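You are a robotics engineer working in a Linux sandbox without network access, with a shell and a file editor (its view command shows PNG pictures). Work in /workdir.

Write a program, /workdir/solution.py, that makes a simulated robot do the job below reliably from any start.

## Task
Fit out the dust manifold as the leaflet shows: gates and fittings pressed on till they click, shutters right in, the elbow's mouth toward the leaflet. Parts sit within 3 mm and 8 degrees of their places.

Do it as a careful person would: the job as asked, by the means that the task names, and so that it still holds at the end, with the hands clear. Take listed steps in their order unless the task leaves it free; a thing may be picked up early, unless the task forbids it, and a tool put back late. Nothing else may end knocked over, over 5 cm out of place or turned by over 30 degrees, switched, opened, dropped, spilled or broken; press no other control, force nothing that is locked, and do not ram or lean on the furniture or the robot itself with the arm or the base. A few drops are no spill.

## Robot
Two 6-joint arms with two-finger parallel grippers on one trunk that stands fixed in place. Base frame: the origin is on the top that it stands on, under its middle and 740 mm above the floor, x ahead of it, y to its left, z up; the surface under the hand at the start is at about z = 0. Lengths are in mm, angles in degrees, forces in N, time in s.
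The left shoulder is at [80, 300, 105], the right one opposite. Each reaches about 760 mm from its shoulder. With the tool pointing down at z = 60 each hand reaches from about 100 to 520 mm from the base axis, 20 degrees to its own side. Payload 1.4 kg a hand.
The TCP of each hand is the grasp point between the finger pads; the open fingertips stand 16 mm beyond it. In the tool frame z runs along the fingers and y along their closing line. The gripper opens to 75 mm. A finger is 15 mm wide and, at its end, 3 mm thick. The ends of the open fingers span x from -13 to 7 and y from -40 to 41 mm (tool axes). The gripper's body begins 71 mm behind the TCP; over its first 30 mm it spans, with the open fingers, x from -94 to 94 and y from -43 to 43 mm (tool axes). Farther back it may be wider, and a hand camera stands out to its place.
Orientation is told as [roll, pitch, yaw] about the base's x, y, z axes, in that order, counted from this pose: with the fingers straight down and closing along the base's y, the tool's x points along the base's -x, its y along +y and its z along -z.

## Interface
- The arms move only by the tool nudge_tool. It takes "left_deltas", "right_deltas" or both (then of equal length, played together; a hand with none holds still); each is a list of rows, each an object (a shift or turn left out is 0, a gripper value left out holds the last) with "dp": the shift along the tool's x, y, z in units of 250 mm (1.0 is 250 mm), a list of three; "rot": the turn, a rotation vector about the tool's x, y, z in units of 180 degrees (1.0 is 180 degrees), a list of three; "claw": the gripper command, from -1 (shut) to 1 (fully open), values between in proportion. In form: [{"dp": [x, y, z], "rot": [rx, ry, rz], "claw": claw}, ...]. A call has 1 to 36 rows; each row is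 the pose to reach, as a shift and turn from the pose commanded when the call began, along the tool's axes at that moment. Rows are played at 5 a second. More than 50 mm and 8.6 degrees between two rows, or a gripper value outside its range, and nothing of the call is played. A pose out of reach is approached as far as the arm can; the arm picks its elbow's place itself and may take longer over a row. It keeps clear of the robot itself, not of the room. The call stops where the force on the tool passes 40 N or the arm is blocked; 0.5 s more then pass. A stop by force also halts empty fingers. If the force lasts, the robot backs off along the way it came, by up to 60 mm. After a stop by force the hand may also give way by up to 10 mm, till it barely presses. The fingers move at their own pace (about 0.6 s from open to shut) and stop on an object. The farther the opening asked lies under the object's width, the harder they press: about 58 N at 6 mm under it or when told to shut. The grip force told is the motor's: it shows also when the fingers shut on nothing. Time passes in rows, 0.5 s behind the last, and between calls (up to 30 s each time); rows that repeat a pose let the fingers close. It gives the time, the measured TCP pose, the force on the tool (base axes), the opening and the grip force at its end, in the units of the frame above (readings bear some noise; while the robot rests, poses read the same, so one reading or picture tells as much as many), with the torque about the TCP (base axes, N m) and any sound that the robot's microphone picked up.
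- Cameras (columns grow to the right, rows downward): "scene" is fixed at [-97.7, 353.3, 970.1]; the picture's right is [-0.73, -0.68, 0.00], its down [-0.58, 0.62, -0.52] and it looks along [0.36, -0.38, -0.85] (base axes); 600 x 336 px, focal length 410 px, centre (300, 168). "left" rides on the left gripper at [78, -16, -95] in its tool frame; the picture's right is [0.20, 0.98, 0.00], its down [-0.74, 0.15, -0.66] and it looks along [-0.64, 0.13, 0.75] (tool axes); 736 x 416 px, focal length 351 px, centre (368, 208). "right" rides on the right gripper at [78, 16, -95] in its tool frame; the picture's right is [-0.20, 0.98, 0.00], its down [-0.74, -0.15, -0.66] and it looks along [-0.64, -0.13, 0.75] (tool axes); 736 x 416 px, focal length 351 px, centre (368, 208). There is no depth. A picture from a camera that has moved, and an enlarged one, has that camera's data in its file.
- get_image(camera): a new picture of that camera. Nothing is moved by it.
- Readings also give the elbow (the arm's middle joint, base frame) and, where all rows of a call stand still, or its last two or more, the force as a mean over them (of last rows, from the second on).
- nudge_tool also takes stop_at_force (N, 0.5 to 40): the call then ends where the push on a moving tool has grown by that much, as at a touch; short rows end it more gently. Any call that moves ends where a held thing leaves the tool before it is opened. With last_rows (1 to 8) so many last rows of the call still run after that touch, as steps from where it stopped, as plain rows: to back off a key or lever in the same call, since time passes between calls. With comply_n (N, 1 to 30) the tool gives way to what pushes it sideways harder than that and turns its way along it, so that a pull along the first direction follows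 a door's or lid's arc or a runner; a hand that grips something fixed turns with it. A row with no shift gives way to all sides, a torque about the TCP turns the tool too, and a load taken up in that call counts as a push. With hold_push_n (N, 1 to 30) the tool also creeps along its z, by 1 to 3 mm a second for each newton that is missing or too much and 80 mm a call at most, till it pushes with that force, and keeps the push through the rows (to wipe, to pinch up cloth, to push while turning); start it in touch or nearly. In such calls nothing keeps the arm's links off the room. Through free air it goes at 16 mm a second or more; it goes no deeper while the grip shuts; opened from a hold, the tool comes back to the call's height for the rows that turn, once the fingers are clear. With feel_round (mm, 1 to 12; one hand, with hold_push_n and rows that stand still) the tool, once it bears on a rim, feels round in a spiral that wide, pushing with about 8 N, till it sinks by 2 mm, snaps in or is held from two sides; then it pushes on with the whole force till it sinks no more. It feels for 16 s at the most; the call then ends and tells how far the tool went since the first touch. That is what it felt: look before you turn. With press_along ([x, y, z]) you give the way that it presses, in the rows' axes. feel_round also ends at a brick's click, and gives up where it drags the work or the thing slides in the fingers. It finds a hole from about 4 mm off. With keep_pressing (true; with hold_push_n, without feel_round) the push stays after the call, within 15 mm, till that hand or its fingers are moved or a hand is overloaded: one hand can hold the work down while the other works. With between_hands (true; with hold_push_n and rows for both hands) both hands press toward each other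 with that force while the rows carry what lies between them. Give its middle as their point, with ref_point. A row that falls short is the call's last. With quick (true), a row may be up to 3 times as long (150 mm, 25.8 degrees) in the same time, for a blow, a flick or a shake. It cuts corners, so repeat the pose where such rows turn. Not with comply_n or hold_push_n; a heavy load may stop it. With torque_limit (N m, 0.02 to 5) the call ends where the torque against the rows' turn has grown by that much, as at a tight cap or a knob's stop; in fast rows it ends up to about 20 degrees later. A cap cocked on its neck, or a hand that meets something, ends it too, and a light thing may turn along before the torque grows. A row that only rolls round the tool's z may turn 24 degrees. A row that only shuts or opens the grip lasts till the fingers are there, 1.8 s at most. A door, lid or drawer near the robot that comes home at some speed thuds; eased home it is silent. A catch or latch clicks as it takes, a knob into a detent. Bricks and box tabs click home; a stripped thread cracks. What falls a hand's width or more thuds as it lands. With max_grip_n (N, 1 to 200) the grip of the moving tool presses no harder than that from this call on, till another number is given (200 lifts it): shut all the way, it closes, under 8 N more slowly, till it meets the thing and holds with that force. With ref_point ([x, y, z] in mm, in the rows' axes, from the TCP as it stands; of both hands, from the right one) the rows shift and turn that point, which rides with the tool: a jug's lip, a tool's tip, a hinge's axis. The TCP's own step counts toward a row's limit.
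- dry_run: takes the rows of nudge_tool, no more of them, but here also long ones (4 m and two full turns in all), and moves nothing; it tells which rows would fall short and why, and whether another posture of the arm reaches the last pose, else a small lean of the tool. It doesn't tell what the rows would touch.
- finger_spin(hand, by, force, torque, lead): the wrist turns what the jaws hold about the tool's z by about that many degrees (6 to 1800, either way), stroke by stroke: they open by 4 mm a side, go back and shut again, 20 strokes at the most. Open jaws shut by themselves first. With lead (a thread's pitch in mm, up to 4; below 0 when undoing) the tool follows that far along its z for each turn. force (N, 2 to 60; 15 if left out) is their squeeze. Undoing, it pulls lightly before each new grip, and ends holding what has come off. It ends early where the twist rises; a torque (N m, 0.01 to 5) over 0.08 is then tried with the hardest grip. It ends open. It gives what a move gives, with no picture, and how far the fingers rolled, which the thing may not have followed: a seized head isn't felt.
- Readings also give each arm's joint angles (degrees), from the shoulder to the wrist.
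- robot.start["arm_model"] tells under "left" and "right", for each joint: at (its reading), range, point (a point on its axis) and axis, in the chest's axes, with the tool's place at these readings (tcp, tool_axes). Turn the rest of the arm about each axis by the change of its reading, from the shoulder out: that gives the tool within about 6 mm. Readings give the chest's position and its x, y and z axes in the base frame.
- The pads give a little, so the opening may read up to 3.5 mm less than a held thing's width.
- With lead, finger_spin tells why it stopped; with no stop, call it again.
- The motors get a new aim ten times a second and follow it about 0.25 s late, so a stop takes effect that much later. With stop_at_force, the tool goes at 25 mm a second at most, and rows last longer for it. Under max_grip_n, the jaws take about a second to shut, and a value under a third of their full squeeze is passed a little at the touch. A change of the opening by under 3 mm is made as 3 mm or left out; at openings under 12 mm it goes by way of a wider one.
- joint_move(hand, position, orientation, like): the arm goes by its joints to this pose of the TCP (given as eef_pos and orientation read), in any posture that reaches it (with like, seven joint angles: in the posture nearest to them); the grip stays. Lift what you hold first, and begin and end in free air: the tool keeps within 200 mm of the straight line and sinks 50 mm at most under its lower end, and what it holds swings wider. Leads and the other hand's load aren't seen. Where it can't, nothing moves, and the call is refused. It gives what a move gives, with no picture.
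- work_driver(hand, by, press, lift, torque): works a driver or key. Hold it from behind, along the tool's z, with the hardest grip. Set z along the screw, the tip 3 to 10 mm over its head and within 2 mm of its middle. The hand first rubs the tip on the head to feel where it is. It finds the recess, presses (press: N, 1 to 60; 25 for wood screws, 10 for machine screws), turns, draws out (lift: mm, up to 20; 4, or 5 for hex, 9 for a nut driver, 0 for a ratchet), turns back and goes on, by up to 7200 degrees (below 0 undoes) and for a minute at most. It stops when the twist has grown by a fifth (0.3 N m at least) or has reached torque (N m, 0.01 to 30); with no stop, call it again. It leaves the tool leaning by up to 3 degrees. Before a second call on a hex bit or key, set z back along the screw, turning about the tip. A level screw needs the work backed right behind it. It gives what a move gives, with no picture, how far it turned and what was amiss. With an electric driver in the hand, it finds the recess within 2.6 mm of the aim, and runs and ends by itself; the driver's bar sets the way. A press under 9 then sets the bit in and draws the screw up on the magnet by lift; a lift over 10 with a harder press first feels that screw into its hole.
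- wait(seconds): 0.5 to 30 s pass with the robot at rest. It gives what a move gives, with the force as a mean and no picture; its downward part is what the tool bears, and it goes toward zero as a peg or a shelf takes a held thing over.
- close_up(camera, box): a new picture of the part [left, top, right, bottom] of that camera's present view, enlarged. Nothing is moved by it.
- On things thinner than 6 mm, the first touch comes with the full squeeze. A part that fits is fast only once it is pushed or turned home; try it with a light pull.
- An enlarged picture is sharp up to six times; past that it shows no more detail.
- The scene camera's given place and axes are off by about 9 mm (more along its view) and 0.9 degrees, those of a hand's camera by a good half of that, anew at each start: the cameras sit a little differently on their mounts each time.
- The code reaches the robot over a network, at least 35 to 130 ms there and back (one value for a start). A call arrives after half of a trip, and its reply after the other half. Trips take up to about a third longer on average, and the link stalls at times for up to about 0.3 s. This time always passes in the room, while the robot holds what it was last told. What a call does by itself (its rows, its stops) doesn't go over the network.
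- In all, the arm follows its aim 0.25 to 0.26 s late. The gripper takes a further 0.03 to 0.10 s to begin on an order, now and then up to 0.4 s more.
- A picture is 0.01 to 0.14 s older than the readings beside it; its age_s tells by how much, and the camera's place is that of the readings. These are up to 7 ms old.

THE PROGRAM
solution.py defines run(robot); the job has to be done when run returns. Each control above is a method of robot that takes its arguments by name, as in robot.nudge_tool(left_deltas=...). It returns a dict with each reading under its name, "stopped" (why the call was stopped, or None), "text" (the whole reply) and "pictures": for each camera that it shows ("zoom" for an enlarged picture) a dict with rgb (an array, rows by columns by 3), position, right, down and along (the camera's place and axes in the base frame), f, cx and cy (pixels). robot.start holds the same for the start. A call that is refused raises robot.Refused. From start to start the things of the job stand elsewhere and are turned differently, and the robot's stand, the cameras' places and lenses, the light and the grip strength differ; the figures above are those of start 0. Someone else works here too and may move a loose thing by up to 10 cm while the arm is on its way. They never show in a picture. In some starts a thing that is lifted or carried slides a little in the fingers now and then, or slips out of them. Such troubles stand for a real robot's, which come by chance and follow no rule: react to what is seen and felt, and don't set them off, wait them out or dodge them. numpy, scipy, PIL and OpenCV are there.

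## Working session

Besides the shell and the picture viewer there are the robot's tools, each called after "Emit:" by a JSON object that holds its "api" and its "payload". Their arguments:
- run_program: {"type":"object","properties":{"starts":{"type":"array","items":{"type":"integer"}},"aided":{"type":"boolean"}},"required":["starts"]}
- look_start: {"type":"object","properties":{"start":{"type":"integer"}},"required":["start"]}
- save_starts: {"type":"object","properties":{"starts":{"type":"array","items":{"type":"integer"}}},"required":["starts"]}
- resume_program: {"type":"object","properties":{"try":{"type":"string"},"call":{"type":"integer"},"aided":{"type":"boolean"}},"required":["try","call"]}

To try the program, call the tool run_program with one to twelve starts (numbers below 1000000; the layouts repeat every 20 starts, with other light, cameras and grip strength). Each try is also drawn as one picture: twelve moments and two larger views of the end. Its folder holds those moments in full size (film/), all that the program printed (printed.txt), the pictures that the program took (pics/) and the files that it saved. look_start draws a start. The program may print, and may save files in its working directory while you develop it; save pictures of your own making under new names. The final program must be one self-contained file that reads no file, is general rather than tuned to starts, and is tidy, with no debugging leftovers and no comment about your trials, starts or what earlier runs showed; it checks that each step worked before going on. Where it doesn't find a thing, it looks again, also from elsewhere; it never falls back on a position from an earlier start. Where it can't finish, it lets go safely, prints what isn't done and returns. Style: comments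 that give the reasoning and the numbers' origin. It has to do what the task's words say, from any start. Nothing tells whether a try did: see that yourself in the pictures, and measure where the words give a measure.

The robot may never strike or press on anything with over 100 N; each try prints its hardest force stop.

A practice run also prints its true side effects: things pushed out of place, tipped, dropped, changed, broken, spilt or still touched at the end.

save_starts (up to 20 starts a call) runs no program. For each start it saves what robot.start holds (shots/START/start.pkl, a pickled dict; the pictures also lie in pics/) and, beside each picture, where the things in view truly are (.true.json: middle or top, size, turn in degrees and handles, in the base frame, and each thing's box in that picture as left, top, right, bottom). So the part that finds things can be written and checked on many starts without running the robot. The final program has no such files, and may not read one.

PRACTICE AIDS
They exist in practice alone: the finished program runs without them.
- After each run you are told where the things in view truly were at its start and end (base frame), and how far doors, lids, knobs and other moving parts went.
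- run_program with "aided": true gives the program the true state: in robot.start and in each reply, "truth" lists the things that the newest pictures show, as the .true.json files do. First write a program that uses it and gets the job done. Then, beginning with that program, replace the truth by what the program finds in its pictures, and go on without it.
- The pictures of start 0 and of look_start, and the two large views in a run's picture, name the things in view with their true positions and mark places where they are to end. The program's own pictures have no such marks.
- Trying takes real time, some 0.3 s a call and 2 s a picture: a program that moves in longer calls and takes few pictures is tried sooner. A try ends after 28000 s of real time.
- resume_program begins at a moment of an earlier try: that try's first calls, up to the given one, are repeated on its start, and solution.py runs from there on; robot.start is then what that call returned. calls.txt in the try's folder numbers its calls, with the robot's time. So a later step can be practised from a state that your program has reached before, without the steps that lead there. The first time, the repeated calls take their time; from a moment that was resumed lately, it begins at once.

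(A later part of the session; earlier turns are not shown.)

```bash
cd /workdir && ls && wc s/*.py && cat s/10_geometry.py s/20_mesh.py
```

```text
dump.py
exp
lib.py
mont.py
pics
runs
s
shots
solution.py
src
start0
tmp
  183   975  6522 s/10_geometry.py
   82   523  3815 s/20_mesh.py
   55   465  2949 s/30_gripper.py
  131   956  7018 s/35_things.py
  131   884  6877 s/40_vision.py
  223  1474 11657 s/50_arm.py
  805  5277 38838 total
import cv2
import numpy as np
from scipy.spatial.transform import Rotation


# ---------------------------------------------------------------------------------------------
# Poses: 4 x 4 matrices (or stacks of them), in mm and degrees.

def turn(axis, degrees):
    a = np.radians(degrees)
    T = np.tile(np.eye(4), np.shape(a) + (1, 1))
    i, j = (axis + 1) % 3, (axis + 2) % 3
    T[..., i, i], T[..., i, j], T[..., j, i], T[..., j, j] = np.cos(a), -np.sin(a), np.sin(a), np.cos(a)
    return T


def rx(degrees):
    return turn(0, degrees)


def ry(degrees):
    return turn(1, degrees)


def rz(degrees):
    return turn(2, degrees)


def shift(x, y, z):
    T = np.tile(np.eye(4), np.broadcast(x, y, z).shape + (1, 1))
    T[..., 0, 3], T[..., 1, 3], T[..., 2, 3] = x, y, z
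    return T


def inv(T):
    I = np.zeros_like(T)
    I[..., :3, :3] = np.swapaxes(T[..., :3, :3], -1, -2)
    I[..., :3, 3:] = -I[..., :3, :3] @ T[..., :3, 3:]
    I[..., 3, 3] = 1
    return I


def apply(T, points):
    points = np.asarray(points, float)
    if points.ndim == 1:
        return T[..., :3, :3] @ points + T[..., :3, 3]
    return points @ np.swapaxes(T[..., :3, :3], -1, -2) + T[..., None, :3, 3]


def norm(v):
    return np.linalg.norm(v, axis=-1)


def unit(v):
    return v / np.maximum(norm(v), 1e-9)[..., None]


def dot(a, b):
    return np.einsum('...i,...i->...', a, b)


def rotvec(T):
    return Rotation.from_matrix(T[..., :3, :3]).as_rotvec(degrees=True)


def twist(change, pivot):
    """The motion that turns by the rotation vector change[3:] about the pivot and shifts by change[:3]."""
    T = np.eye(4)
    T[:3, :3] = Rotation.from_rotvec(change[3:], degrees=True).as_matrix()
    T[:3, 3] = pivot + change[:3] - T[:3, :3] @ pivot
    return T


def between(A, B, point=(0, 0, 0)):
    """How a point of pose A shifts, and how A turns, on the way to pose B."""
    return np.r_[apply(B, point) - apply(A, point), rotvec(B @ inv(A))]


def heading(v):
    return np.degrees(np.arctan2(v[..., 1], v[..., 0]))


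def wrapped(degrees):
    return (degrees + 180) % 360 - 180


# ---------------------------------------------------------------------------------------------
# Solids, for keeping clear of things: (frame, half sizes in x, y, z, rounding about z).

def box(x0, x1, y0, y1, z0, z1):
    return shift((x0 + x1) / 2, (y0 + y1) / 2, (z0 + z1) / 2), ((x1 - x0) / 2, (y1 - y0) / 2, (z1 - z0) / 2, 0)


def drum(radius, z0, z1):
    return shift(0, 0, (z0 + z1) / 2), (0, 0, (z1 - z0) / 2, radius)


def placed(T, solids):
    return [(T @ frame, size) for frame, size in solids]


def clearance(solids, balls):
    """The gap between each ball (x, y, z, radius) and the nearest solid; gaps over 60 mm are told as 60."""
    flat = balls.reshape(-1, 4)
    gap = np.full(len(flat), 60.0)
    for frame, (a, b, c, rounding) in solids:
        near = np.flatnonzero(norm(flat[:, :3] - frame[:3, 3]) - flat[:, 3] < 60 + np.hypot(np.hypot(a, b) + rounding, c))
        if len(near):
            p = np.abs((flat[near, :3] - frame[:3, 3]) @ frame[:3, :3]) - (a, b, c)
            out = np.maximum(p, 0)
            side = np.hypot(out[:, 0], out[:, 1]) + np.minimum(np.maximum(p[:, 0], p[:, 1]), 0) - rounding
            d = np.hypot(np.maximum(side, 0), out[:, 2]) + np.minimum(np.maximum(side, p[:, 2]), 0)
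            gap[near] = np.minimum(gap[near], d - flat[near, 3])
    return gap.reshape(balls.shape[:-1])


def screened(solids, eye, points):
    """Which lines of sight pass through one of the solids, each taken as a box."""
    hit = np.zeros(np.broadcast(eye[..., 0], points[..., 0]).shape, bool)
    for frame, (a, b, c, rounding) in solids:
        half = np.array([a + 0.9 * rounding, b + 0.9 * rounding, c])
        start, way = (eye - frame[:3, 3]) @ frame[:3, :3], (points - eye) @ frame[:3, :3] + 1e-9
        t0, t1 = (-half - start) / way, (half - start) / way
        hit |= np.maximum(np.minimum(t0, t1).max(-1), 0) < np.minimum(np.maximum(t0, t1).min(-1), 1)
    return hit


def carried(T, balls):
    points = apply(T, balls[:, :3])
    return np.concatenate([points, np.broadcast_to(balls[:, 3:], points.shape[:-1] + (1,))], axis=-1)


# ---------------------------------------------------------------------------------------------
# The arms' links. Lengths and ranges are those of robot.start["arm_model"]; side is 1 for the
# left arm and -1 for the right, and the six angles count the same way on both.

DOWN = np.diag([-1.0, 1.0, -1.0, 1.0])          # the tool pointing straight down
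JOINT_AXES = (2, 1, 1, 1, 0, 2)
LOWEST = np.array([-148.0, -88, 2, -88, -88, -118])
HIGHEST = np.array([148.0, 118, 175, 88, 88, 118])


def links(side, q):
    """The frames behind each of the six joints, and the tool's."""
    q = np.moveaxis(np.asarray(q, float), -1, 0)
    base = shift(60, 300 * side, 105) @ rz(q[0])
    upper = base @ shift(20, 0, 0) @ ry(q[1])
    fore = upper @ shift(0, 0, 264) @ ry(q[2] - 90)
    wrist = fore @ shift(245, 0, 60) @ ry(q[3] - 90)
    knuckle = wrist @ shift(0, 0, -74) @ rx(q[4])
    hand = knuckle @ rz(q[5])
    return base, upper, fore, wrist, knuckle, hand, hand @ DOWN @ shift(44, 0, 166.3)


def tool_pose(side, q):
    return links(side, q)[-1]


def joint_angles(side, T):
    """The joint angles that put the tool at T, elbow up; NaN where it is out of reach."""
    w = apply(T, (-44, 0, -166.3)) - (60, 300 * side, 105)
    swing = heading(w)
    M = rz(-swing) @ T @ DOWN
    pitch = np.arctan2(M[..., 0, 2], M[..., 2, 2])
    r, z = np.hypot(w[..., 0], w[..., 1]) - 20 + 74 * np.sin(pitch), w[..., 2] + 74 * np.cos(pitch)
    upper, fore = 264.0, np.hypot(245, 60)
    cosine = (r * r + z * z - upper ** 2 - fore ** 2) / (2 * upper * fore)
    bend = np.arccos(np.where(np.abs(cosine) <= 1, cosine, np.nan))
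    lift = np.arctan2(r, z) - np.arctan2(fore * np.sin(bend), upper + fore * np.cos(bend))
    elbow = bend + np.arctan2(60, 245)
    rest = [lift, elbow, pitch + np.pi - lift - elbow, np.arcsin(np.clip(-M[..., 1, 2], -1, 1)),
            np.arctan2(M[..., 1, 0], M[..., 1, 1])]
    return np.stack([swing] + [np.degrees(a) for a in rest], axis=-1)


def jacobian(side, q, point):
    """Shift (mm) and turn (degrees) of a point that rides on the tool, per degree of each joint."""
    frames = links(side, q)
    axes = np.array([frame[:3, k] for frame, k in zip(frames, JOINT_AXES)])
    arms = np.array([point - frame[:3, 3] for frame in frames[:6]])
    return np.r_[np.radians(np.cross(axes, arms)).T, axes.T]


# ---------------------------------------------------------------------------------------------
# Meshes, for finding things in pictures by their edges. A skin is (corners, triangles).

def loft(rings, caps=False):
    """A skin over closed rings of equally many points; each runs anticlockwise about the way to the next."""
    rings = np.asarray(rings, float)
    count, n = rings.shape[:2]
    faces = []
    for i in range(count - 1):
        for j in range(n):
            a, b = i * n + j, i * n + (j + 1) % n
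            faces += [(a, b, b + n), (a, b + n, a + n)]
    if caps:
        last = (count - 1) * n
        faces += [(0, j + 1, j) for j in range(1, n - 1)] + [(last, last + j, last + j + 1) for j in range(1, n - 1)]
    return rings.reshape(-1, 3), np.array(faces)


def circle(radius, z, n=40):
    a = np.arange(n) * 2 * np.pi / n
    return np.c_[radius * np.cos(a), radius * np.sin(a), np.full(n, z)]


def lathe(profile, n=40):
    return loft([circle(radius, z, n) for radius, z in profile])


def block(x0, x1, y0, y1, z0, z1):
    return loft([[(x0, y0, z), (x1, y0, z), (x1, y1, z), (x0, y1, z)] for z in (z0, z1)], caps=True)


def moved(T, skin):
    return apply(T, skin[0]), skin[1]


class Mesh:
    """Triangles, which hide things, and short pieces of their edges, which show in a picture."""

    def __init__(self, *skins, piece=3.2):
        triangles, pieces = [], []
        for corners, faces in skins:
            tri = corners[faces]
            normals = np.cross(tri[:, 1] - tri[:, 0], tri[:, 2] - tri[:, 0])
            real = norm(normals) > 1e-6
            triangles.append(tri[real])
            edges = {}
            for t, normal in zip(np.round(tri[real], 4), unit(normals[real])):
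                for i in range(3):
                    edges.setdefault(tuple(sorted((tuple(t[i]), tuple(t[i - 1])))), []).append(normal)
            for ends, normals in edges.items():
                flatness = normals[0] @ normals[1] if len(normals) > 1 else -1.0
                if flatness < 0.99999:
                    a, b = np.array(ends)
                    count = int(np.ceil(norm(b - a) / piece))
                    rest = np.r_[unit(b - a), normals[0], normals[-1], flatness]
                    pieces += [np.r_[a + (b - a) * (k + 0.5) / count, rest] for k in range(count)]
        self.triangles = tri = np.concatenate(triangles)
        self.normals = np.cross(tri[:, 1] - tri[:, 0], tri[:, 2] - tri[:, 0])
        e = np.array(pieces)
        self.at, self.along, self.one_side, self.other_side = e[:, 0:3], e[:, 3:6], e[:, 6:9], e[:, 9:12]
        self.crease = e[:, 12] < 0.94           # a bend of over 20 degrees shows as a step in the shading
        self.corners = np.unique(np.round(tri.reshape(-1, 3), 3), axis=0)
        self.middle = (self.corners.min(0) + self.corners.max(0)) / 2

    def facing(self, M):
        """The triangles that face a camera, in its frame; M is the mesh's pose in that frame."""
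        tri = apply(M, self.triangles[dot(inv(M)[:3, 3] - self.triangles[:, 0], self.normals) > 0])
        return tri[tri[:, :, 2].min(1) > 5]


def covered(rays, depths, triangles):
    """Which of a camera's rays (x / z, y / z) meet a triangle nearer than the given depths."""
    if not len(triangles) or not len(rays):
        return np.zeros(len(rays), bool)
    flat = triangles[:, :, :2] / triangles[:, :, 2:]
    triangles = triangles[np.all((flat.max(1) > rays.min(0)) & (flat.min(1) < rays.max(0)), axis=1)]
    weights = np.linalg.inv(triangles[np.abs(np.linalg.det(triangles)) > 1e-3]).astype(np.float32)
    rays = np.c_[rays, np.ones(len(rays))].astype(np.float32)
    a, b, c = (rays @ weights[:, :, k].T for k in range(3))
    return np.any((np.minimum(np.minimum(a, b), c) >= 0) & ((a + b + c) * depths[:, None] > 1), axis=1)
```

```bash
cd /workdir && cat s/30_gripper.py s/35_things.py
```

```text
# ---------------------------------------------------------------------------------------------
# The gripper in the tool's frame, as measured in its own and in the other hand's camera. The
# right gripper is the mirror image of the left.

FINGER_BACK = np.array([(-63, -94), (-60, -94), (-52, -74.3), (-40, -54.7), (-25, -39.3), (-10, -24.6),
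                        (5, -14.0), (16, -3.7)])        # (z, x) along the edge that is far from the camera


def finger_rings(side, opening, near):
    """Cross sections of the finger that is nearer to the camera, or of the other one."""
    base = [(-63, 24.2), (-54.5, 23.6)] if near else [(-60.5, 21.8), (-47.9, 20.8)]
    outer = np.array(base + [(-12.1, 7.1), (16, 2.7)])
    rings = []
    for z in sorted(set(outer[:, 0]) | set(FINGER_BACK[2:, 0])):
        x0, x1 = np.interp(z, *FINGER_BACK.T), np.interp(z, [-60, 16], [9.3, 7])
        y0, y1 = np.interp(z, [-52, -10], [3.7, 0]), np.interp(z, *outer.T)
        y2 = min(y1, y0 + np.interp(z, [-60, -50, 16], [21, 9, 2]))
        ring = np.array([(x0, y0, z), (x1, y0, z), (x1, y1, z), (x0, y2, z)]) + (0, opening / 2, 0)
        rings.append((ring * (1, -1, 1))[::-1] if near == (side > 0) else ring)
    return rings


def finger_skins(side, opening):
    return [loft(finger_rings(side, opening, near), caps=True) for near in (True, False)]


def gripper_skins(side, opening):
    """All of the gripper that its camera can see: the fingers, the far finger's rack and the palm."""
    rack = sorted((side * (opening / 2 - 37), side * (opening / 2 + 26)))
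    return finger_skins(side, opening) + [block(-94, 11, *rack, -72, -60), block(-90, 4, -46, 46, -100, -68)]


def gripper_balls(side, opening):
    """Points on the fingers' faces, and balls that fill the palm, the motors and the camera on its stalk."""
    balls = []
    for z in (16, 11, 5, -3, -12, -25, -40, -52, -62):
        x0 = np.interp(z, *FINGER_BACK.T)
        faces = np.interp(z, [-52, -10], [3.7, 0]), np.interp(z, [-54, -12, 16], [24, 7.1, 2.7])
        balls += [(x, s * (y + opening / 2), z, 0) for x in np.linspace(x0, 7.5, int(2 - x0 / 11))
                  for y in faces for s in (1, -1)]
    balls += [(x, y, -74, 12) for x in (-80, -55, -30, -5) for y in (-32, 0, 32)]
    balls += [(-44, 0, z, 33) for z in (-100, -135, -170)] + [(-82, 0, -100, 20)]
    balls += [(86, -18 * side, -105, 18)] + [(x, -x / 5 * side, x / 8 - 118, 10) for x in (0, 20, 40, 60)]
    return np.array(balls, float)


def arm_balls(side, q):
    """Balls that fill the arm from the middle of its upper link to the wrist's motor."""
    _, upper, fore, wrist = links(side, q)[:4]
    return np.concatenate([
        carried(upper, np.array([(0, 0, z, 45.0) for z in (110, 160, 210, 264)])),
        carried(fore, np.array([(x, 0, 60, 42.0) for x in (20, 75, 130, 185, 245)])),
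        carried(wrist, np.array([(0, 0, -40, 36.0), (62, 0, -74, 42.0), (55, 0, -30, 30.0)]))], axis=-2)


# ---------------------------------------------------------------------------------------------
# The things of the job. Their sizes were measured in close-up pictures. Each part's frame has z
# up and x toward the leaflet when the part is fitted, and its origin at the part's foot.

PORTS = ('red', 'yellow', 'green', 'blue')      # from the robot's left to its right
PITCH, DECK, RING = 90.0, 54.5, 15.8            # between ports; the manifold's top; a port's collar
GATE_BODY, GATE_TOP, SLOT = (15.1, 31.9), 49.25, 23.3
CHAMFER = 1.2


def rim(inner, outer, z):
    return [(outer, z - CHAMFER), (outer - CHAMFER, z), (inner + CHAMFER, z), (inner, z - CHAMFER)]


def socket(depth):
    """The profile of a fitting's foot, from its inner roof round to its outer wall."""
    return [(0, depth), (20.4, depth), (20.4, CHAMFER), (20.4 + CHAMFER, 0), (24.5 - CHAMFER, 0), (24.5, CHAMFER)]


def port(colour):
    return shift(0, (1.5 - PORTS.index(colour)) * PITCH, DECK)


def manifold_mesh():
    collar = lathe([(24.7, 0)] + rim(19.7, 24.7, RING) + [(19.7, 1.8)])
    mesh = Mesh(block(-42, 42, -185, 185, 8, DECK), block(-58.4, 58.4, -185, 185, 0, 8),
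                *[moved(port(colour), collar) for colour in PORTS])
    mesh.middle = np.array([0, 0, DECK])
    return mesh


def gate_mesh():
    def ring(x, half_width, z0, z1):
        return [(x, -half_width, z0), (x, half_width, z0), (x, half_width, z1), (x, -half_width, z1)]
    throat = (23.4, SLOT - 2.4, SLOT + 2.4)
    body = loft([ring(-18, *throat), ring(-28.6, *throat), ring(-30, 24.6, SLOT - 3.75, SLOT + 3.75),
                 ring(-30, 28, *GATE_BODY), ring(30, 28, *GATE_BODY)], caps=True)
    upper = [(20.05, GATE_BODY[1])] + rim(16, 20.05, GATE_TOP) + [(16, GATE_BODY[1])]
    lower = [(16, GATE_BODY[0])] + [(r, -z) for r, z in rim(16, 20.05, 0)[::-1]] + [(20.05, GATE_BODY[0])]
    return Mesh(body, lathe(upper), lathe(lower))


ELBOW_BEND, ELBOW_AXIS, ELBOW_MOUTH = 30.6, 52.0, 44.1


def elbow_bend(degrees):
    return shift(ELBOW_BEND, 0, ELBOW_AXIS - ELBOW_BEND) @ ry(degrees) @ shift(-ELBOW_BEND, 0, 0)


def elbow_mesh():
    mouth = shift(ELBOW_MOUTH, 0, ELBOW_AXIS) @ ry(90)
    rings = [circle(22.5, 20, 32)] + [apply(elbow_bend(a), circle(22.5, 0, 32)) for a in np.linspace(0, 90, 11)]
    rings += [apply(mouth, circle(r, z, 32)) for r, z in ((22.5, -0.8), (21.7, 0), (18.8, 0), (18, -0.8), (18, -7.5), (0, -7.5))]
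    return Mesh(lathe(socket(18) + [(24.5, 18.8), (23.3, 20), (22.5, 20)]), loft(rings))


def grips(width, centre, turns, leans, frame=np.eye(4), tips=None, fits=False):
    """Tool poses in a part's frame: (pose, width of what is gripped, lean, fit to put the part in by).

    The fingers close along y turned by each of turns, and lean from straight down toward x. The
    pads' middle, 8 mm from the fingertips, lies on centre, or so high that the tips reach down to tips.
    """
    found = []
    for lean in leans:
        s, c = np.sin(np.radians(lean)), np.cos(np.radians(lean))
        z = centre[2] if tips is None else tips + 8 * c + max(8 * s, -3 * s)
        found += [(frame @ shift(centre[0], centre[1], z) @ rz(a) @ ry(-lean) @ DOWN @ shift(1, 0, -8), width, lean, fits)
                  for a in turns]
    return found


class Kind:
    """One kind of part: how it looks, what room it takes, how it can lie, and how it can be gripped."""

    def __init__(self, name, mesh, solids, rests, holds, is_round=False):
        self.name, self.mesh, self.solids, self.is_round = name, mesh, solids, is_round
        # Each rest is a pose on the table, with the part's middle over the origin.
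        self.rests = []
        for R in rests:
            x, y, _ = apply(R, mesh.middle)
            self.rests.append(shift(-x, -y, -apply(R, mesh.corners)[:, 2].min()) @ R)
        spaced = np.unique(np.floor(mesh.at / 9), axis=0, return_index=True)[1]
        self.balls = np.c_[mesh.at[spaced], np.zeros(len(spaced))]
        holds = [hold for hold in holds if self.can_reach(*hold[:2])]
        self.grip, self.width, self.lean, self.fits = (np.array(column) for column in zip(*holds))

    def can_reach(self, grip, width):
        """Whether the open fingers get to a grip, and can shut there, without meeting the part elsewhere."""
        way = grip @ shift(0, 0, -np.array([0, 10, 25, 45]))
        return (clearance(self.solids, carried(way, gripper_balls(1, opening_for(width)))).min() > 1
                and clearance(self.solids, carried(grip, gripper_balls(1, width))).min() > -1.5)


def opening_for(width):
    return min(75.0, width + 20)


ALL_ROUND, SQUARE = range(0, 360, 15), (0, 90, 180, 270)
UPRIGHT = np.eye(4)


def make_kinds():
    leans = (-25, -12, 0, 12, 22, 30, 37)
    collar = grips(49, (0, 0, 0), ALL_ROUND, leans, tips=4.5, fits=True)
    gate = Kind('gate', gate_mesh(), [box(-30, 30, -28, 28, *GATE_BODY), drum(20, 0, GATE_TOP)], [UPRIGHT],
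                grips(56, (0, 0, 0), [0], leans, tips=12, fits=True)
                + grips(40, (0, 0, 0), ALL_ROUND, leans, tips=GATE_BODY[1] + 2.5))
    shutter = Kind('shutter', Mesh(block(0, 76, -23, 23, 0, 4), block(0, 12, -12.8, 12.8, 4, 20)),
                   [box(0, 76, -23, 23, 0, 4), box(0, 12, -12.8, 12.8, 4, 20)], [UPRIGHT],
                   grips(25.6, (6, 0, 0), [0], leans, tips=6.5, fits=True) + grips(25.6, (6, 0, 0), [180], leans, tips=6.5)
                   + grips(12, (6, 0, 0), (90, 270), leans, tips=6.5))
    cap = Kind('cap', Mesh(lathe(socket(18) + [(24.5, 22.8), (23.3, 24), (0, 24)])), [drum(24.5, 0, 24)],
               [UPRIGHT], collar, is_round=True)
    cuff_profile = [(18, 18)] + socket(18)[1:] + [(24.5, 18.8), (23.3, 20), (23.3, 51.5), (22, 53.8), (18, 53.8), (18, 18)]
    cuff = Kind('cuff', Mesh(lathe(cuff_profile)), [drum(24.5, 0, 20), drum(23.3, 0, 54)], [UPRIGHT], collar, is_round=True)
    reducer_profile = socket(18) + [(24.5, 20), (14, 42.4), (14, 62), (11, 62), (11, 42), (0, 42)]
    reducer = Kind('reducer', Mesh(lathe(reducer_profile)), [drum(24.5, 0, 22), drum(22, 22, 29), drum(18.5, 29, 37), drum(14, 37, 62)],
                   [UPRIGHT, ry(104)],
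                   collar + grips(28, (0, 0, 54), (0, 180), (-68, -62, -56, 56, 62, 68))
                   + grips(49, (0, 0, 11), (0, 180), (-120, -104, -90, -75, 75, 90, 104, 120)), is_round=True)
    leg = shift(0, 0, ELBOW_AXIS) @ ry(90)
    elbow_solids = [drum(24.5, 0, 20)] + placed(leg, [drum(22.5, 28, ELBOW_MOUTH)])
    for a in range(9, 90, 18):
        elbow_solids += placed(elbow_bend(a), [drum(22.5, -7, 7)])
    sideways = (-120, -110, -99, -88, -76, -66, -60, -55, 55, 60, 66, 76, 88, 99, 110, 120)
    elbow = Kind('elbow', elbow_mesh(), elbow_solids, [UPRIGHT, rx(-99), rx(99)],
                 grips(49, (0, 0, 0), (-30, -15, 0, 15, 30, 180), leans, tips=4.5, fits=True)
                 + grips(66.2, (11, 0, 33), (90, 270), sideways) + grips(45, (0, 0, 35), (90, 270), sideways, frame=leg))
    return {kind.name: kind for kind in (gate, shutter, cap, cuff, reducer, elbow)}
```

```bash
cd /workdir && cat s/40_vision.py s/50_arm.py
```

```text
# ---------------------------------------------------------------------------------------------
# Fitting a mesh to the edges in a picture.

class View:
    """A picture, with the pose of its camera. Blind are the pixels that the gripper covers."""

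    def __init__(self, picture, pose):
        self.f, self.centre = picture['f'], np.array([picture['cx'], picture['cy']]) - 0.5
        self.pose = pose
        self.image = cv2.GaussianBlur(picture['rgb'].astype(np.float32), (0, 0), 0.8)
        self.size = np.array(self.image.shape[1::-1])
        self.blind = np.zeros(self.image.shape[:2], np.uint8)

    def pixels(self, c):
        return c[..., :2] / np.maximum(c[..., 2:], 1e-3) * self.f + self.centre

    def project(self, points):
        return self.pixels(apply(inv(self.pose), points))

    def lookup(self, layer, uv):
        i = np.clip(uv + 0.5, 0, self.size - 1).astype(int)
        return layer[i[..., 1], i[..., 0]]

    def shows(self, uv):
        return np.all((uv > 3) & (uv < self.size - 4), axis=-1) & (self.lookup(self.blind, uv) == 0)

    def on_level(self, uv, z):
        """Where the rays through these pixels meet the level plane at height z."""
        rays = np.c_[(uv - self.centre) / self.f, np.ones(len(uv))] @ self.pose[:3, :3].T
        return self.pose[:3, 3] + rays * ((z - self.pose[2, 3]) / np.minimum(rays[:, 2:], -1e-3))

    def blank(self, skins, pose):
        for corners, faces in skins:
            for triangle in np.round(self.project(apply(pose, corners))).astype(np.int32)[faces]:
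                cv2.fillConvexPoly(self.blind, triangle, 1)
        width = 2 * int(round(self.f / 130)) + 1         # about 1 mm at the fingertips
        self.blind = cv2.dilate(self.blind, cv2.getStructuringElement(cv2.MORPH_ELLIPSE, (width, width)))


class Edges:
    """The pieces of a mesh's edges that a view shows; others are (mesh, pose) that may hide them."""

    def __init__(self, view, mesh, pose, others=(), most=500):
        self.view = view
        M = inv(view.pose) @ pose
        sight = unit(inv(M)[:3, 3] - mesh.at)
        one, other = dot(sight, mesh.one_side), dot(sight, mesh.other_side)
        c = apply(M, mesh.at)
        wanted = ((one * other < 0) | (mesh.crease & (one > 0))) & (np.abs(dot(sight, mesh.along)) < 0.93)
        i = np.flatnonzero(wanted & (c[:, 2] > 20) & view.shows(view.pixels(c)))
        if len(i) > most:
            i = i[np.linspace(0, len(i) - 1, most).astype(int)]
        own = mesh.facing(M)
        hiding = np.concatenate([own] + [m.facing(inv(view.pose) @ P) for m, P in others])
        i = i[~covered(c[i, :2] / c[i, 2:], c[i, 2] - 0.7, hiding)]
        self.at, self.along, c = mesh.at[i], mesh.along[i], c[i]
        # On the outline the thing lies on one side of the edge only; there the normal is made to point outward.
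        normal = self.place(pose)[1]
        sides = [covered((c[:, :2] + s * normal) / c[:, 2:], np.full(len(i), 1e6), own) for s in (0.8, -0.8)]
        self.outline = sides[0] != sides[1]
        self.along[sides[0] & self.outline] *= -1

    def place(self, pose):
        """Each piece's pixel, its normal in the picture, and the pixels per mm there."""
        M = inv(self.view.pose) @ pose
        c = apply(M, self.at)
        uv = self.view.pixels(c)
        t = unit(self.view.pixels(c + 0.1 * self.along @ M[:3, :3].T) - uv)
        return uv, np.c_[t[:, 1], -t[:, 0]], self.view.f / c[:, 2]

    def match(self, pose, spread, darker=False):
        """For each piece the offset (pixels) and the weight (0 to 1) of the best edge within about spread mm."""
        uv, normal, scale = self.place(pose)
        spread = np.maximum(spread * scale, 0.5)
        steps = np.arange(-np.ceil(3 * spread.max()) - 2, np.ceil(3 * spread.max()) + 2.1)
        side = np.c_[-normal[:, 1], normal[:, 0]] * max(1.0, 0.6 * scale.mean())
        profile = 0
        for s in (-1, 0, 1):
            p = ((uv + s * side)[:, None] + steps[:, None] * normal[:, None]).astype(np.float32)
            profile = profile + cv2.remap(self.view.image, p, None, cv2.INTER_LINEAR, borderMode=cv2.BORDER_REPLICATE) / 3
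        slope = profile[:, 2:] - profile[:, :-2]
        steep = norm(slope)
        a, b, c = steep[:, :-2], steep[:, 1:-1], steep[:, 2:]
        peak = (b > a) & (b >= c) & ((slope[:, 1:-1].sum(2) > 0) | (not darker))
        where = steps[2:-2] + np.where(peak, 0.5 * (a - c) / np.minimum(a - 2 * b + c, -1e-6), 0)
        # Contrast is taken against the brightness, so that shade matters little; under 3 % it is grain.
        contrast = b / (profile[:, 2:-2].mean(2) + 40)
        weight = (peak & (contrast > 0.03)) * contrast / (contrast + 0.12) * np.exp(-0.5 * (where / spread[:, None]) ** 2)
        best = np.arange(len(uv)), weight.argmax(1)
        return where[best], weight[best], spread

    def rates(self, pose, pivot):
        """Pixels along each normal per mm of shift and per degree of turn about the pivot."""
        _, normal, scale = self.place(pose)
        points = apply(pose, self.at)
        c = apply(inv(self.view.pose), points)
        g = (np.c_[normal, -dot(normal, c[:, :2]) / c[:, 2]] * scale[:, None]) @ self.view.pose[:3, :3].T
        return np.c_[g, np.radians(np.cross(points - pivot, g))]


class Fit:
    """A mesh's pose, drawn from a guess onto the picture's edges.

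    doubt is how far the guess may be off along and about the base's axes. The edges are sought
    within each of the spreads in turn, from coarse to fine, at first mainly along the outline.
    """

    def __init__(self, view, mesh, guess, doubt, spreads, others=(), start=None, most=500):
        self.view, self.pose = view, guess if start is None else start
        self.score = self.outline = self.count = 0
        prior = np.diag(np.asarray(doubt, float) ** -2)
        for spread in spreads:
            self.edges = edges = Edges(view, mesh, self.pose, others, most)
            if len(edges.at) < 12:
                return
            for _ in range(3):
                offset, weight, width = edges.match(self.pose, spread)
                if spread > 0.9:
                    weight = weight * np.where(edges.outline, 1, 0.35)
                pivot = apply(self.pose, mesh.middle)
                J = edges.rates(self.pose, pivot)
                # Neighbouring pieces share their errors, so each counts as a third of a measurement.
                weighted = J.T * (weight / width ** 2 / 3)
                self.firmness = weighted @ J
                step = np.linalg.solve(self.firmness + prior, weighted @ offset + prior @ between(self.pose, guess, mesh.middle))
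                self.pose = twist(step, pivot) @ self.pose
        weight = edges.match(self.pose, 0.4)[1]
        self.count, self.score = len(weight), weight.mean()
        self.outline = weight[edges.outline].sum() / (edges.outline.sum() + 3)


# ---------------------------------------------------------------------------------------------
# Driving one arm. Its joints are soft and sticky, and its readings are off by some degrees.

class Setback(Exception):
    """A step didn't come off; the job is taken up again from what can be seen."""


STIFFNESS = np.radians([80, 80, 80, 10, 10, 10]) * 1000     # N mm per degree, from pressing on the table
GIVE = np.array([0.35, 0.06, 0.05, 0.07, 0.1, 0.1])         # how much of a joint's lag hides in its gears
LEVER = np.array([7.5, 7.5, 6.0, 4.2, 2.9, 1.0])            # mm at the fingertips per degree, roughly


class Arm:
    """Joint angles q are the true ones: the readings, corrected by the offsets that the cameras find."""

    def __init__(self, robot, name):
        self.robot, self.name, self.side = robot, name, 1 if name == 'left' else -1
        self.offset = np.zeros(6)
        self.band = np.array([[0.7, 1.1, 1.1, 1.0, 1.0, 0.8]] * 2)      # lag by friction, going down and up
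        self.aim = None                                                 # the commanded angles, if known
        self.part = self.grip = None                                    # what it holds, and its pose in the tool
        self.sounds = ''
        self.note(robot.start)
        picture = robot.start['pictures'][name]
        axes = np.c_[picture['right'], picture['down'], picture['along']]
        camera = shift(*picture['position']) @ twist(np.r_[0, 0, 0, rotvec(axes)], np.zeros(3))
        self.mount, self.lens = inv(self.tool) @ camera, View(picture, camera)

    def note(self, reply):
        roll, pitch, yaw = reply[self.name + '_orientation']
        read = joint_angles(self.side, shift(*reply[self.name + '_eef_pos']) @ rz(yaw) @ ry(pitch) @ rx(roll) @ DOWN)
        self.lag = np.zeros(6) if self.aim is None else self.aim - read
        self.bare = read - GIVE * np.r_[np.clip(self.lag[0], -0.6, 0.6), self.lag[1:]]
        self.opening, self.force = reply[self.name + '_grip_width'], np.array(reply[self.name + '_wrist_force'])
        self.sounds += ' '.join(str(value) for key, value in reply.items() if 'sound' in key)

    @property
    def q(self):
        return self.bare + self.offset

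    @property
    def tool(self):
        return tool_pose(self.side, self.q)

    def margin(self, q):
        """How many degrees the tightest joint has left; negative out of range or out of reach."""
        read = q - self.offset
        return np.nan_to_num(np.minimum(read - LOWEST, HIGHEST - read).min(-1), nan=-99)

    def anchor(self, q):
        """Go by joint_move. Rows count from the commanded pose, and only this call makes that pose known."""
        aim = np.clip(q - self.offset, LOWEST + 1.5, HIGHEST - 1.5)
        T = tool_pose(self.side, aim)
        angles = Rotation.from_matrix((T @ DOWN)[:3, :3]).as_euler('xyz', degrees=True)
        reply = self.robot.joint_move(hand=self.name, position=T[:3, 3].tolist(), orientation=angles.tolist())
        self.aim = None if reply['stopped'] else aim
        self.note(reply)

    def play(self, aims, opening=None, **options):
        """Send commanded joint angles as rows."""
        aims = np.clip(aims, LOWEST + 0.5, HIGHEST - 0.5)
        for first in range(0, len(aims), 36):
            some = aims[first:first + 36]
            steps = inv(tool_pose(self.side, self.aim)) @ tool_pose(self.side, some)
            rows = [{'dp': (T[:3, 3] / 250).tolist(), 'rot': (rotvec(T) / 180).tolist()} for T in steps]
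            if opening is not None:
                rows = [dict(row, claw=float(np.clip(opening / 37.5 - 1, -1, 1))) for row in rows]
            reply = self.robot.nudge_tool(**{self.name + '_deltas': rows}, **options)
            trouble = reply['stopped'] or next((key for key in reply if 'out of reach' in key), None)
            self.aim = None if trouble else some[-1]
            self.note(reply)
            if trouble:
                raise Setback(f'the {self.name} arm was stopped: {trouble}')

    def set_opening(self, opening):
        self.play([self.aim] * 5, opening)

    def follow(self, path, opening=None, pace=30, push=None, learn=True):
        """Go through these joint angles, each joint led by as much as friction holds it back.

        push (N, base axes) is a force for the fingers to bear at the end of the way.
        """
        before, aim, way, aims = self.q, self.aim, np.zeros(6), []
        for start, end in zip([before] + list(path[:-1]), path):
            moving = np.abs(end - start) * LEVER > 0.15
            way = np.where(moving, np.sign(end - start), way)
            lead = way * self.band[(way > 0).astype(int), np.arange(6)]
            for q in spaced(self.side, start, end, pace)[1:]:
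                aims.append(np.where(way != 0, q - self.offset + lead, aim))
        if push is not None:
            aims[-1] = aims[-1] + self.lean_for(path[-1], push)
        rows = []
        for start, end in zip([aim] + aims[:-1], aims):
            rows += list(spaced(self.side, start, end, 48, 8.4)[1:])
        self.play(rows + rows[-1:] * 2, opening)
        if learn and push is None:
            # A joint that moved shows its lag; one that stuck needs more lead.
            went, short = (self.q - before) * way, (path[-1] - self.q) * way
            for j in np.flatnonzero(way):
                i = int(way[j] > 0)
                gain = 0.85 * short[j] + (0.06 if abs(went[j]) < 0.04 else 0)
                self.band[i, j] = np.clip(self.band[i, j] + gain, 0.15, 2.8)

    def lean_for(self, q, force):
        """How far the command must lie beyond q for the fingertips to push with this force."""
        point = apply(tool_pose(self.side, q), (0, 0, 8))
        return np.degrees(jacobian(self.side, q, point)[:3].T @ force) / STIFFNESS

    def line(self, T, step=12):
        """Joint angles along the straight way to the tool pose T."""
        start = self.tool
        change = between(start, T)
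        count = int(max(norm(change[:3]) / step, norm(change[3:]) / 4)) + 1
        path = joint_angles(self.side, np.array([twist(change * k / count, start[:3, 3]) @ start for k in range(1, count + 1)]))
        if self.margin(path).min() < -1:
            raise Setback(f'the {self.name} arm cannot reach along a straight line')
        return path

    def glide(self, T, opening=None, pace=12, **options):
        self.follow(self.line(T, pace), opening, pace + 5, **options)

    def settle(self, T, tolerance, tries=5):
        """Bring the tool to T by its readings, to within so many mm and degrees. Tells how far it stays off."""
        for attempt in range(tries + 1):
            miss = between(self.tool, T, (0, 0, 8))
            miss = max(norm(miss[:3]), norm(miss[3:]))
            if miss < tolerance or attempt == tries:
                return miss
            self.glide(T)

    def look(self, at=None, reach=0):
        """A new picture; with a point and a reach (mm) round it, an enlarged one of that much."""
        camera = self.tool @ self.mount
        if at is None:
            picture = self.robot.get_image(camera=self.name)['pictures'][self.name]
        else:
            c = apply(inv(camera), at)
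            half = np.minimum(self.lens.f * reach / max(c[2], 50) * np.array([1.5, 0.85]), self.lens.size / 2)
            centre = np.clip(self.lens.pixels(c), half, self.lens.size - half)
            corners = np.round(np.r_[centre - half, centre + half]).astype(int).tolist()
            picture = self.robot.close_up(camera=self.name, box=corners)['pictures']['zoom']
        view = View(picture, camera)
        view.blank(gripper_skins(self.side, self.opening), self.tool)
        return view

    def find_mount(self):
        """The camera sits up to a centimetre off its given place; the open fingers show where it is."""
        view = View(self.robot.get_image(camera=self.name)['pictures'][self.name], self.mount)
        mesh, pose = Mesh(*finger_skins(self.side, self.opening), piece=1.6), np.eye(4)
        prior, eye = np.diag([8.0, 8, 8, 0.35, 0.35, 0.35]) ** 2, self.mount[:3, 3]
        for spread in (7, 6, 5, 4, 3, 3, 2, 2, 1.5, 1, 1, 0.7, 0.5, 0.4):
            edges = Edges(view, mesh, pose, most=900)
            offset, weight, width = edges.match(pose, spread, darker=True)
            use = edges.outline & (edges.at[:, 2] > -55)
            J = edges.rates(pose, eye)
            weighted = J.T * (use * weight / width ** 2 / 3)
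            pull = np.linalg.solve(prior, between(pose, np.eye(4), eye))
            pose = twist(np.linalg.solve(weighted @ J + np.linalg.inv(prior), weighted @ offset + pull), eye) @ pose
        return inv(pose) @ self.mount, weight[use].mean()


def spaced(side, start, end, mm, degrees=7.0):
    """Joint angles evenly from start to end, so close that the tool goes at most so far between two."""
    count = 1
    while True:
        path = np.linspace(start, end, count + 1)
        T = tool_pose(side, path)
        steps = inv(T[:-1]) @ T[1:]
        excess = max(norm(steps[:, :3, 3]).max() / mm, norm(rotvec(steps)).max() / degrees)
        if excess <= 1:
            return path
        count = max(count + 1, int(count * excess))


class Calibration:
    """Finds both arms' joint offsets and the manifold's place from all the pictures that showed it.

    The manifold is screwed to the level table, so each picture of it measures the camera's pose.
    """

    def __init__(self, arms):
        self.arms, self.mounts, self.sightings = arms, [arm.mount for arm in arms], []
        self.values = np.zeros(21)          # each arm: six offsets and its camera's tilt; the manifold: x, y, yaw
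        self.doubt = np.r_[[2.5, 2, 2, 3, 3, 3, 0.25, 0.25, 0.25] * 2, 1e4, 1e4, 1e3]

    @property
    def manifold(self):
        return shift(self.values[18], self.values[19], 0) @ rz(self.values[20])

    def count(self, arm):
        return sum(self.arms[s[0]] is arm for s in self.sightings)

    def add(self, arm, fit):
        if not self.sightings:
            self.values[18:] = fit.pose[0, 3], fit.pose[1, 3], heading(fit.pose[:3, 0])
        noise = 3 * np.linalg.inv(fit.firmness + 1e-3 * np.eye(6))
        self.sightings.append((self.arms.index(arm), arm.bare, inv(fit.view.pose) @ fit.pose, noise))
        for softness in (1e4, 200, 25, 25):
            self.improve(softness)
        for k, each in enumerate(self.arms):
            each.offset, each.mount = self.values[9 * k:9 * k + 6].copy(), self.mount(k)

    def mount(self, k):
        return twist(np.r_[0, 0, 0, self.values[9 * k + 6:9 * k + 9]], np.zeros(3)) @ self.mounts[k]

    def improve(self, softness):
        A, b = np.diag(self.doubt ** -2), -self.values / self.doubt ** 2
        for k, bare, seen, noise in self.sightings:
            side, q = self.arms[k].side, bare + self.values[9 * k:9 * k + 6]
            tool = tool_pose(side, q)
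            pose = tool @ self.mount(k) @ seen
            point, miss = apply(pose, (0, 0, DECK)), between(pose, self.manifold, (0, 0, DECK))
            J = np.zeros((6, 21))
            J[:, 9 * k:9 * k + 6] = by_joint = jacobian(side, q, point)
            J[:, 9 * k + 6:9 * k + 9] = np.r_[np.radians(np.cross(tool[:3, :3].T, point - tool[:3, 3])).T, tool[:3, :3]]
            J[[0, 1, 5], [18, 19, 20]] = -1
            # Play and flex leave about a tenth of a degree in each joint; sightings far off count for less.
            weight = np.linalg.inv(noise + 0.1 ** 2 * by_joint @ by_joint.T)
            weight /= 1 + miss @ weight @ miss / softness
            A, b = A + J.T @ weight @ J, b + J.T @ weight @ miss
        self.values += np.linalg.solve(A, b)
```

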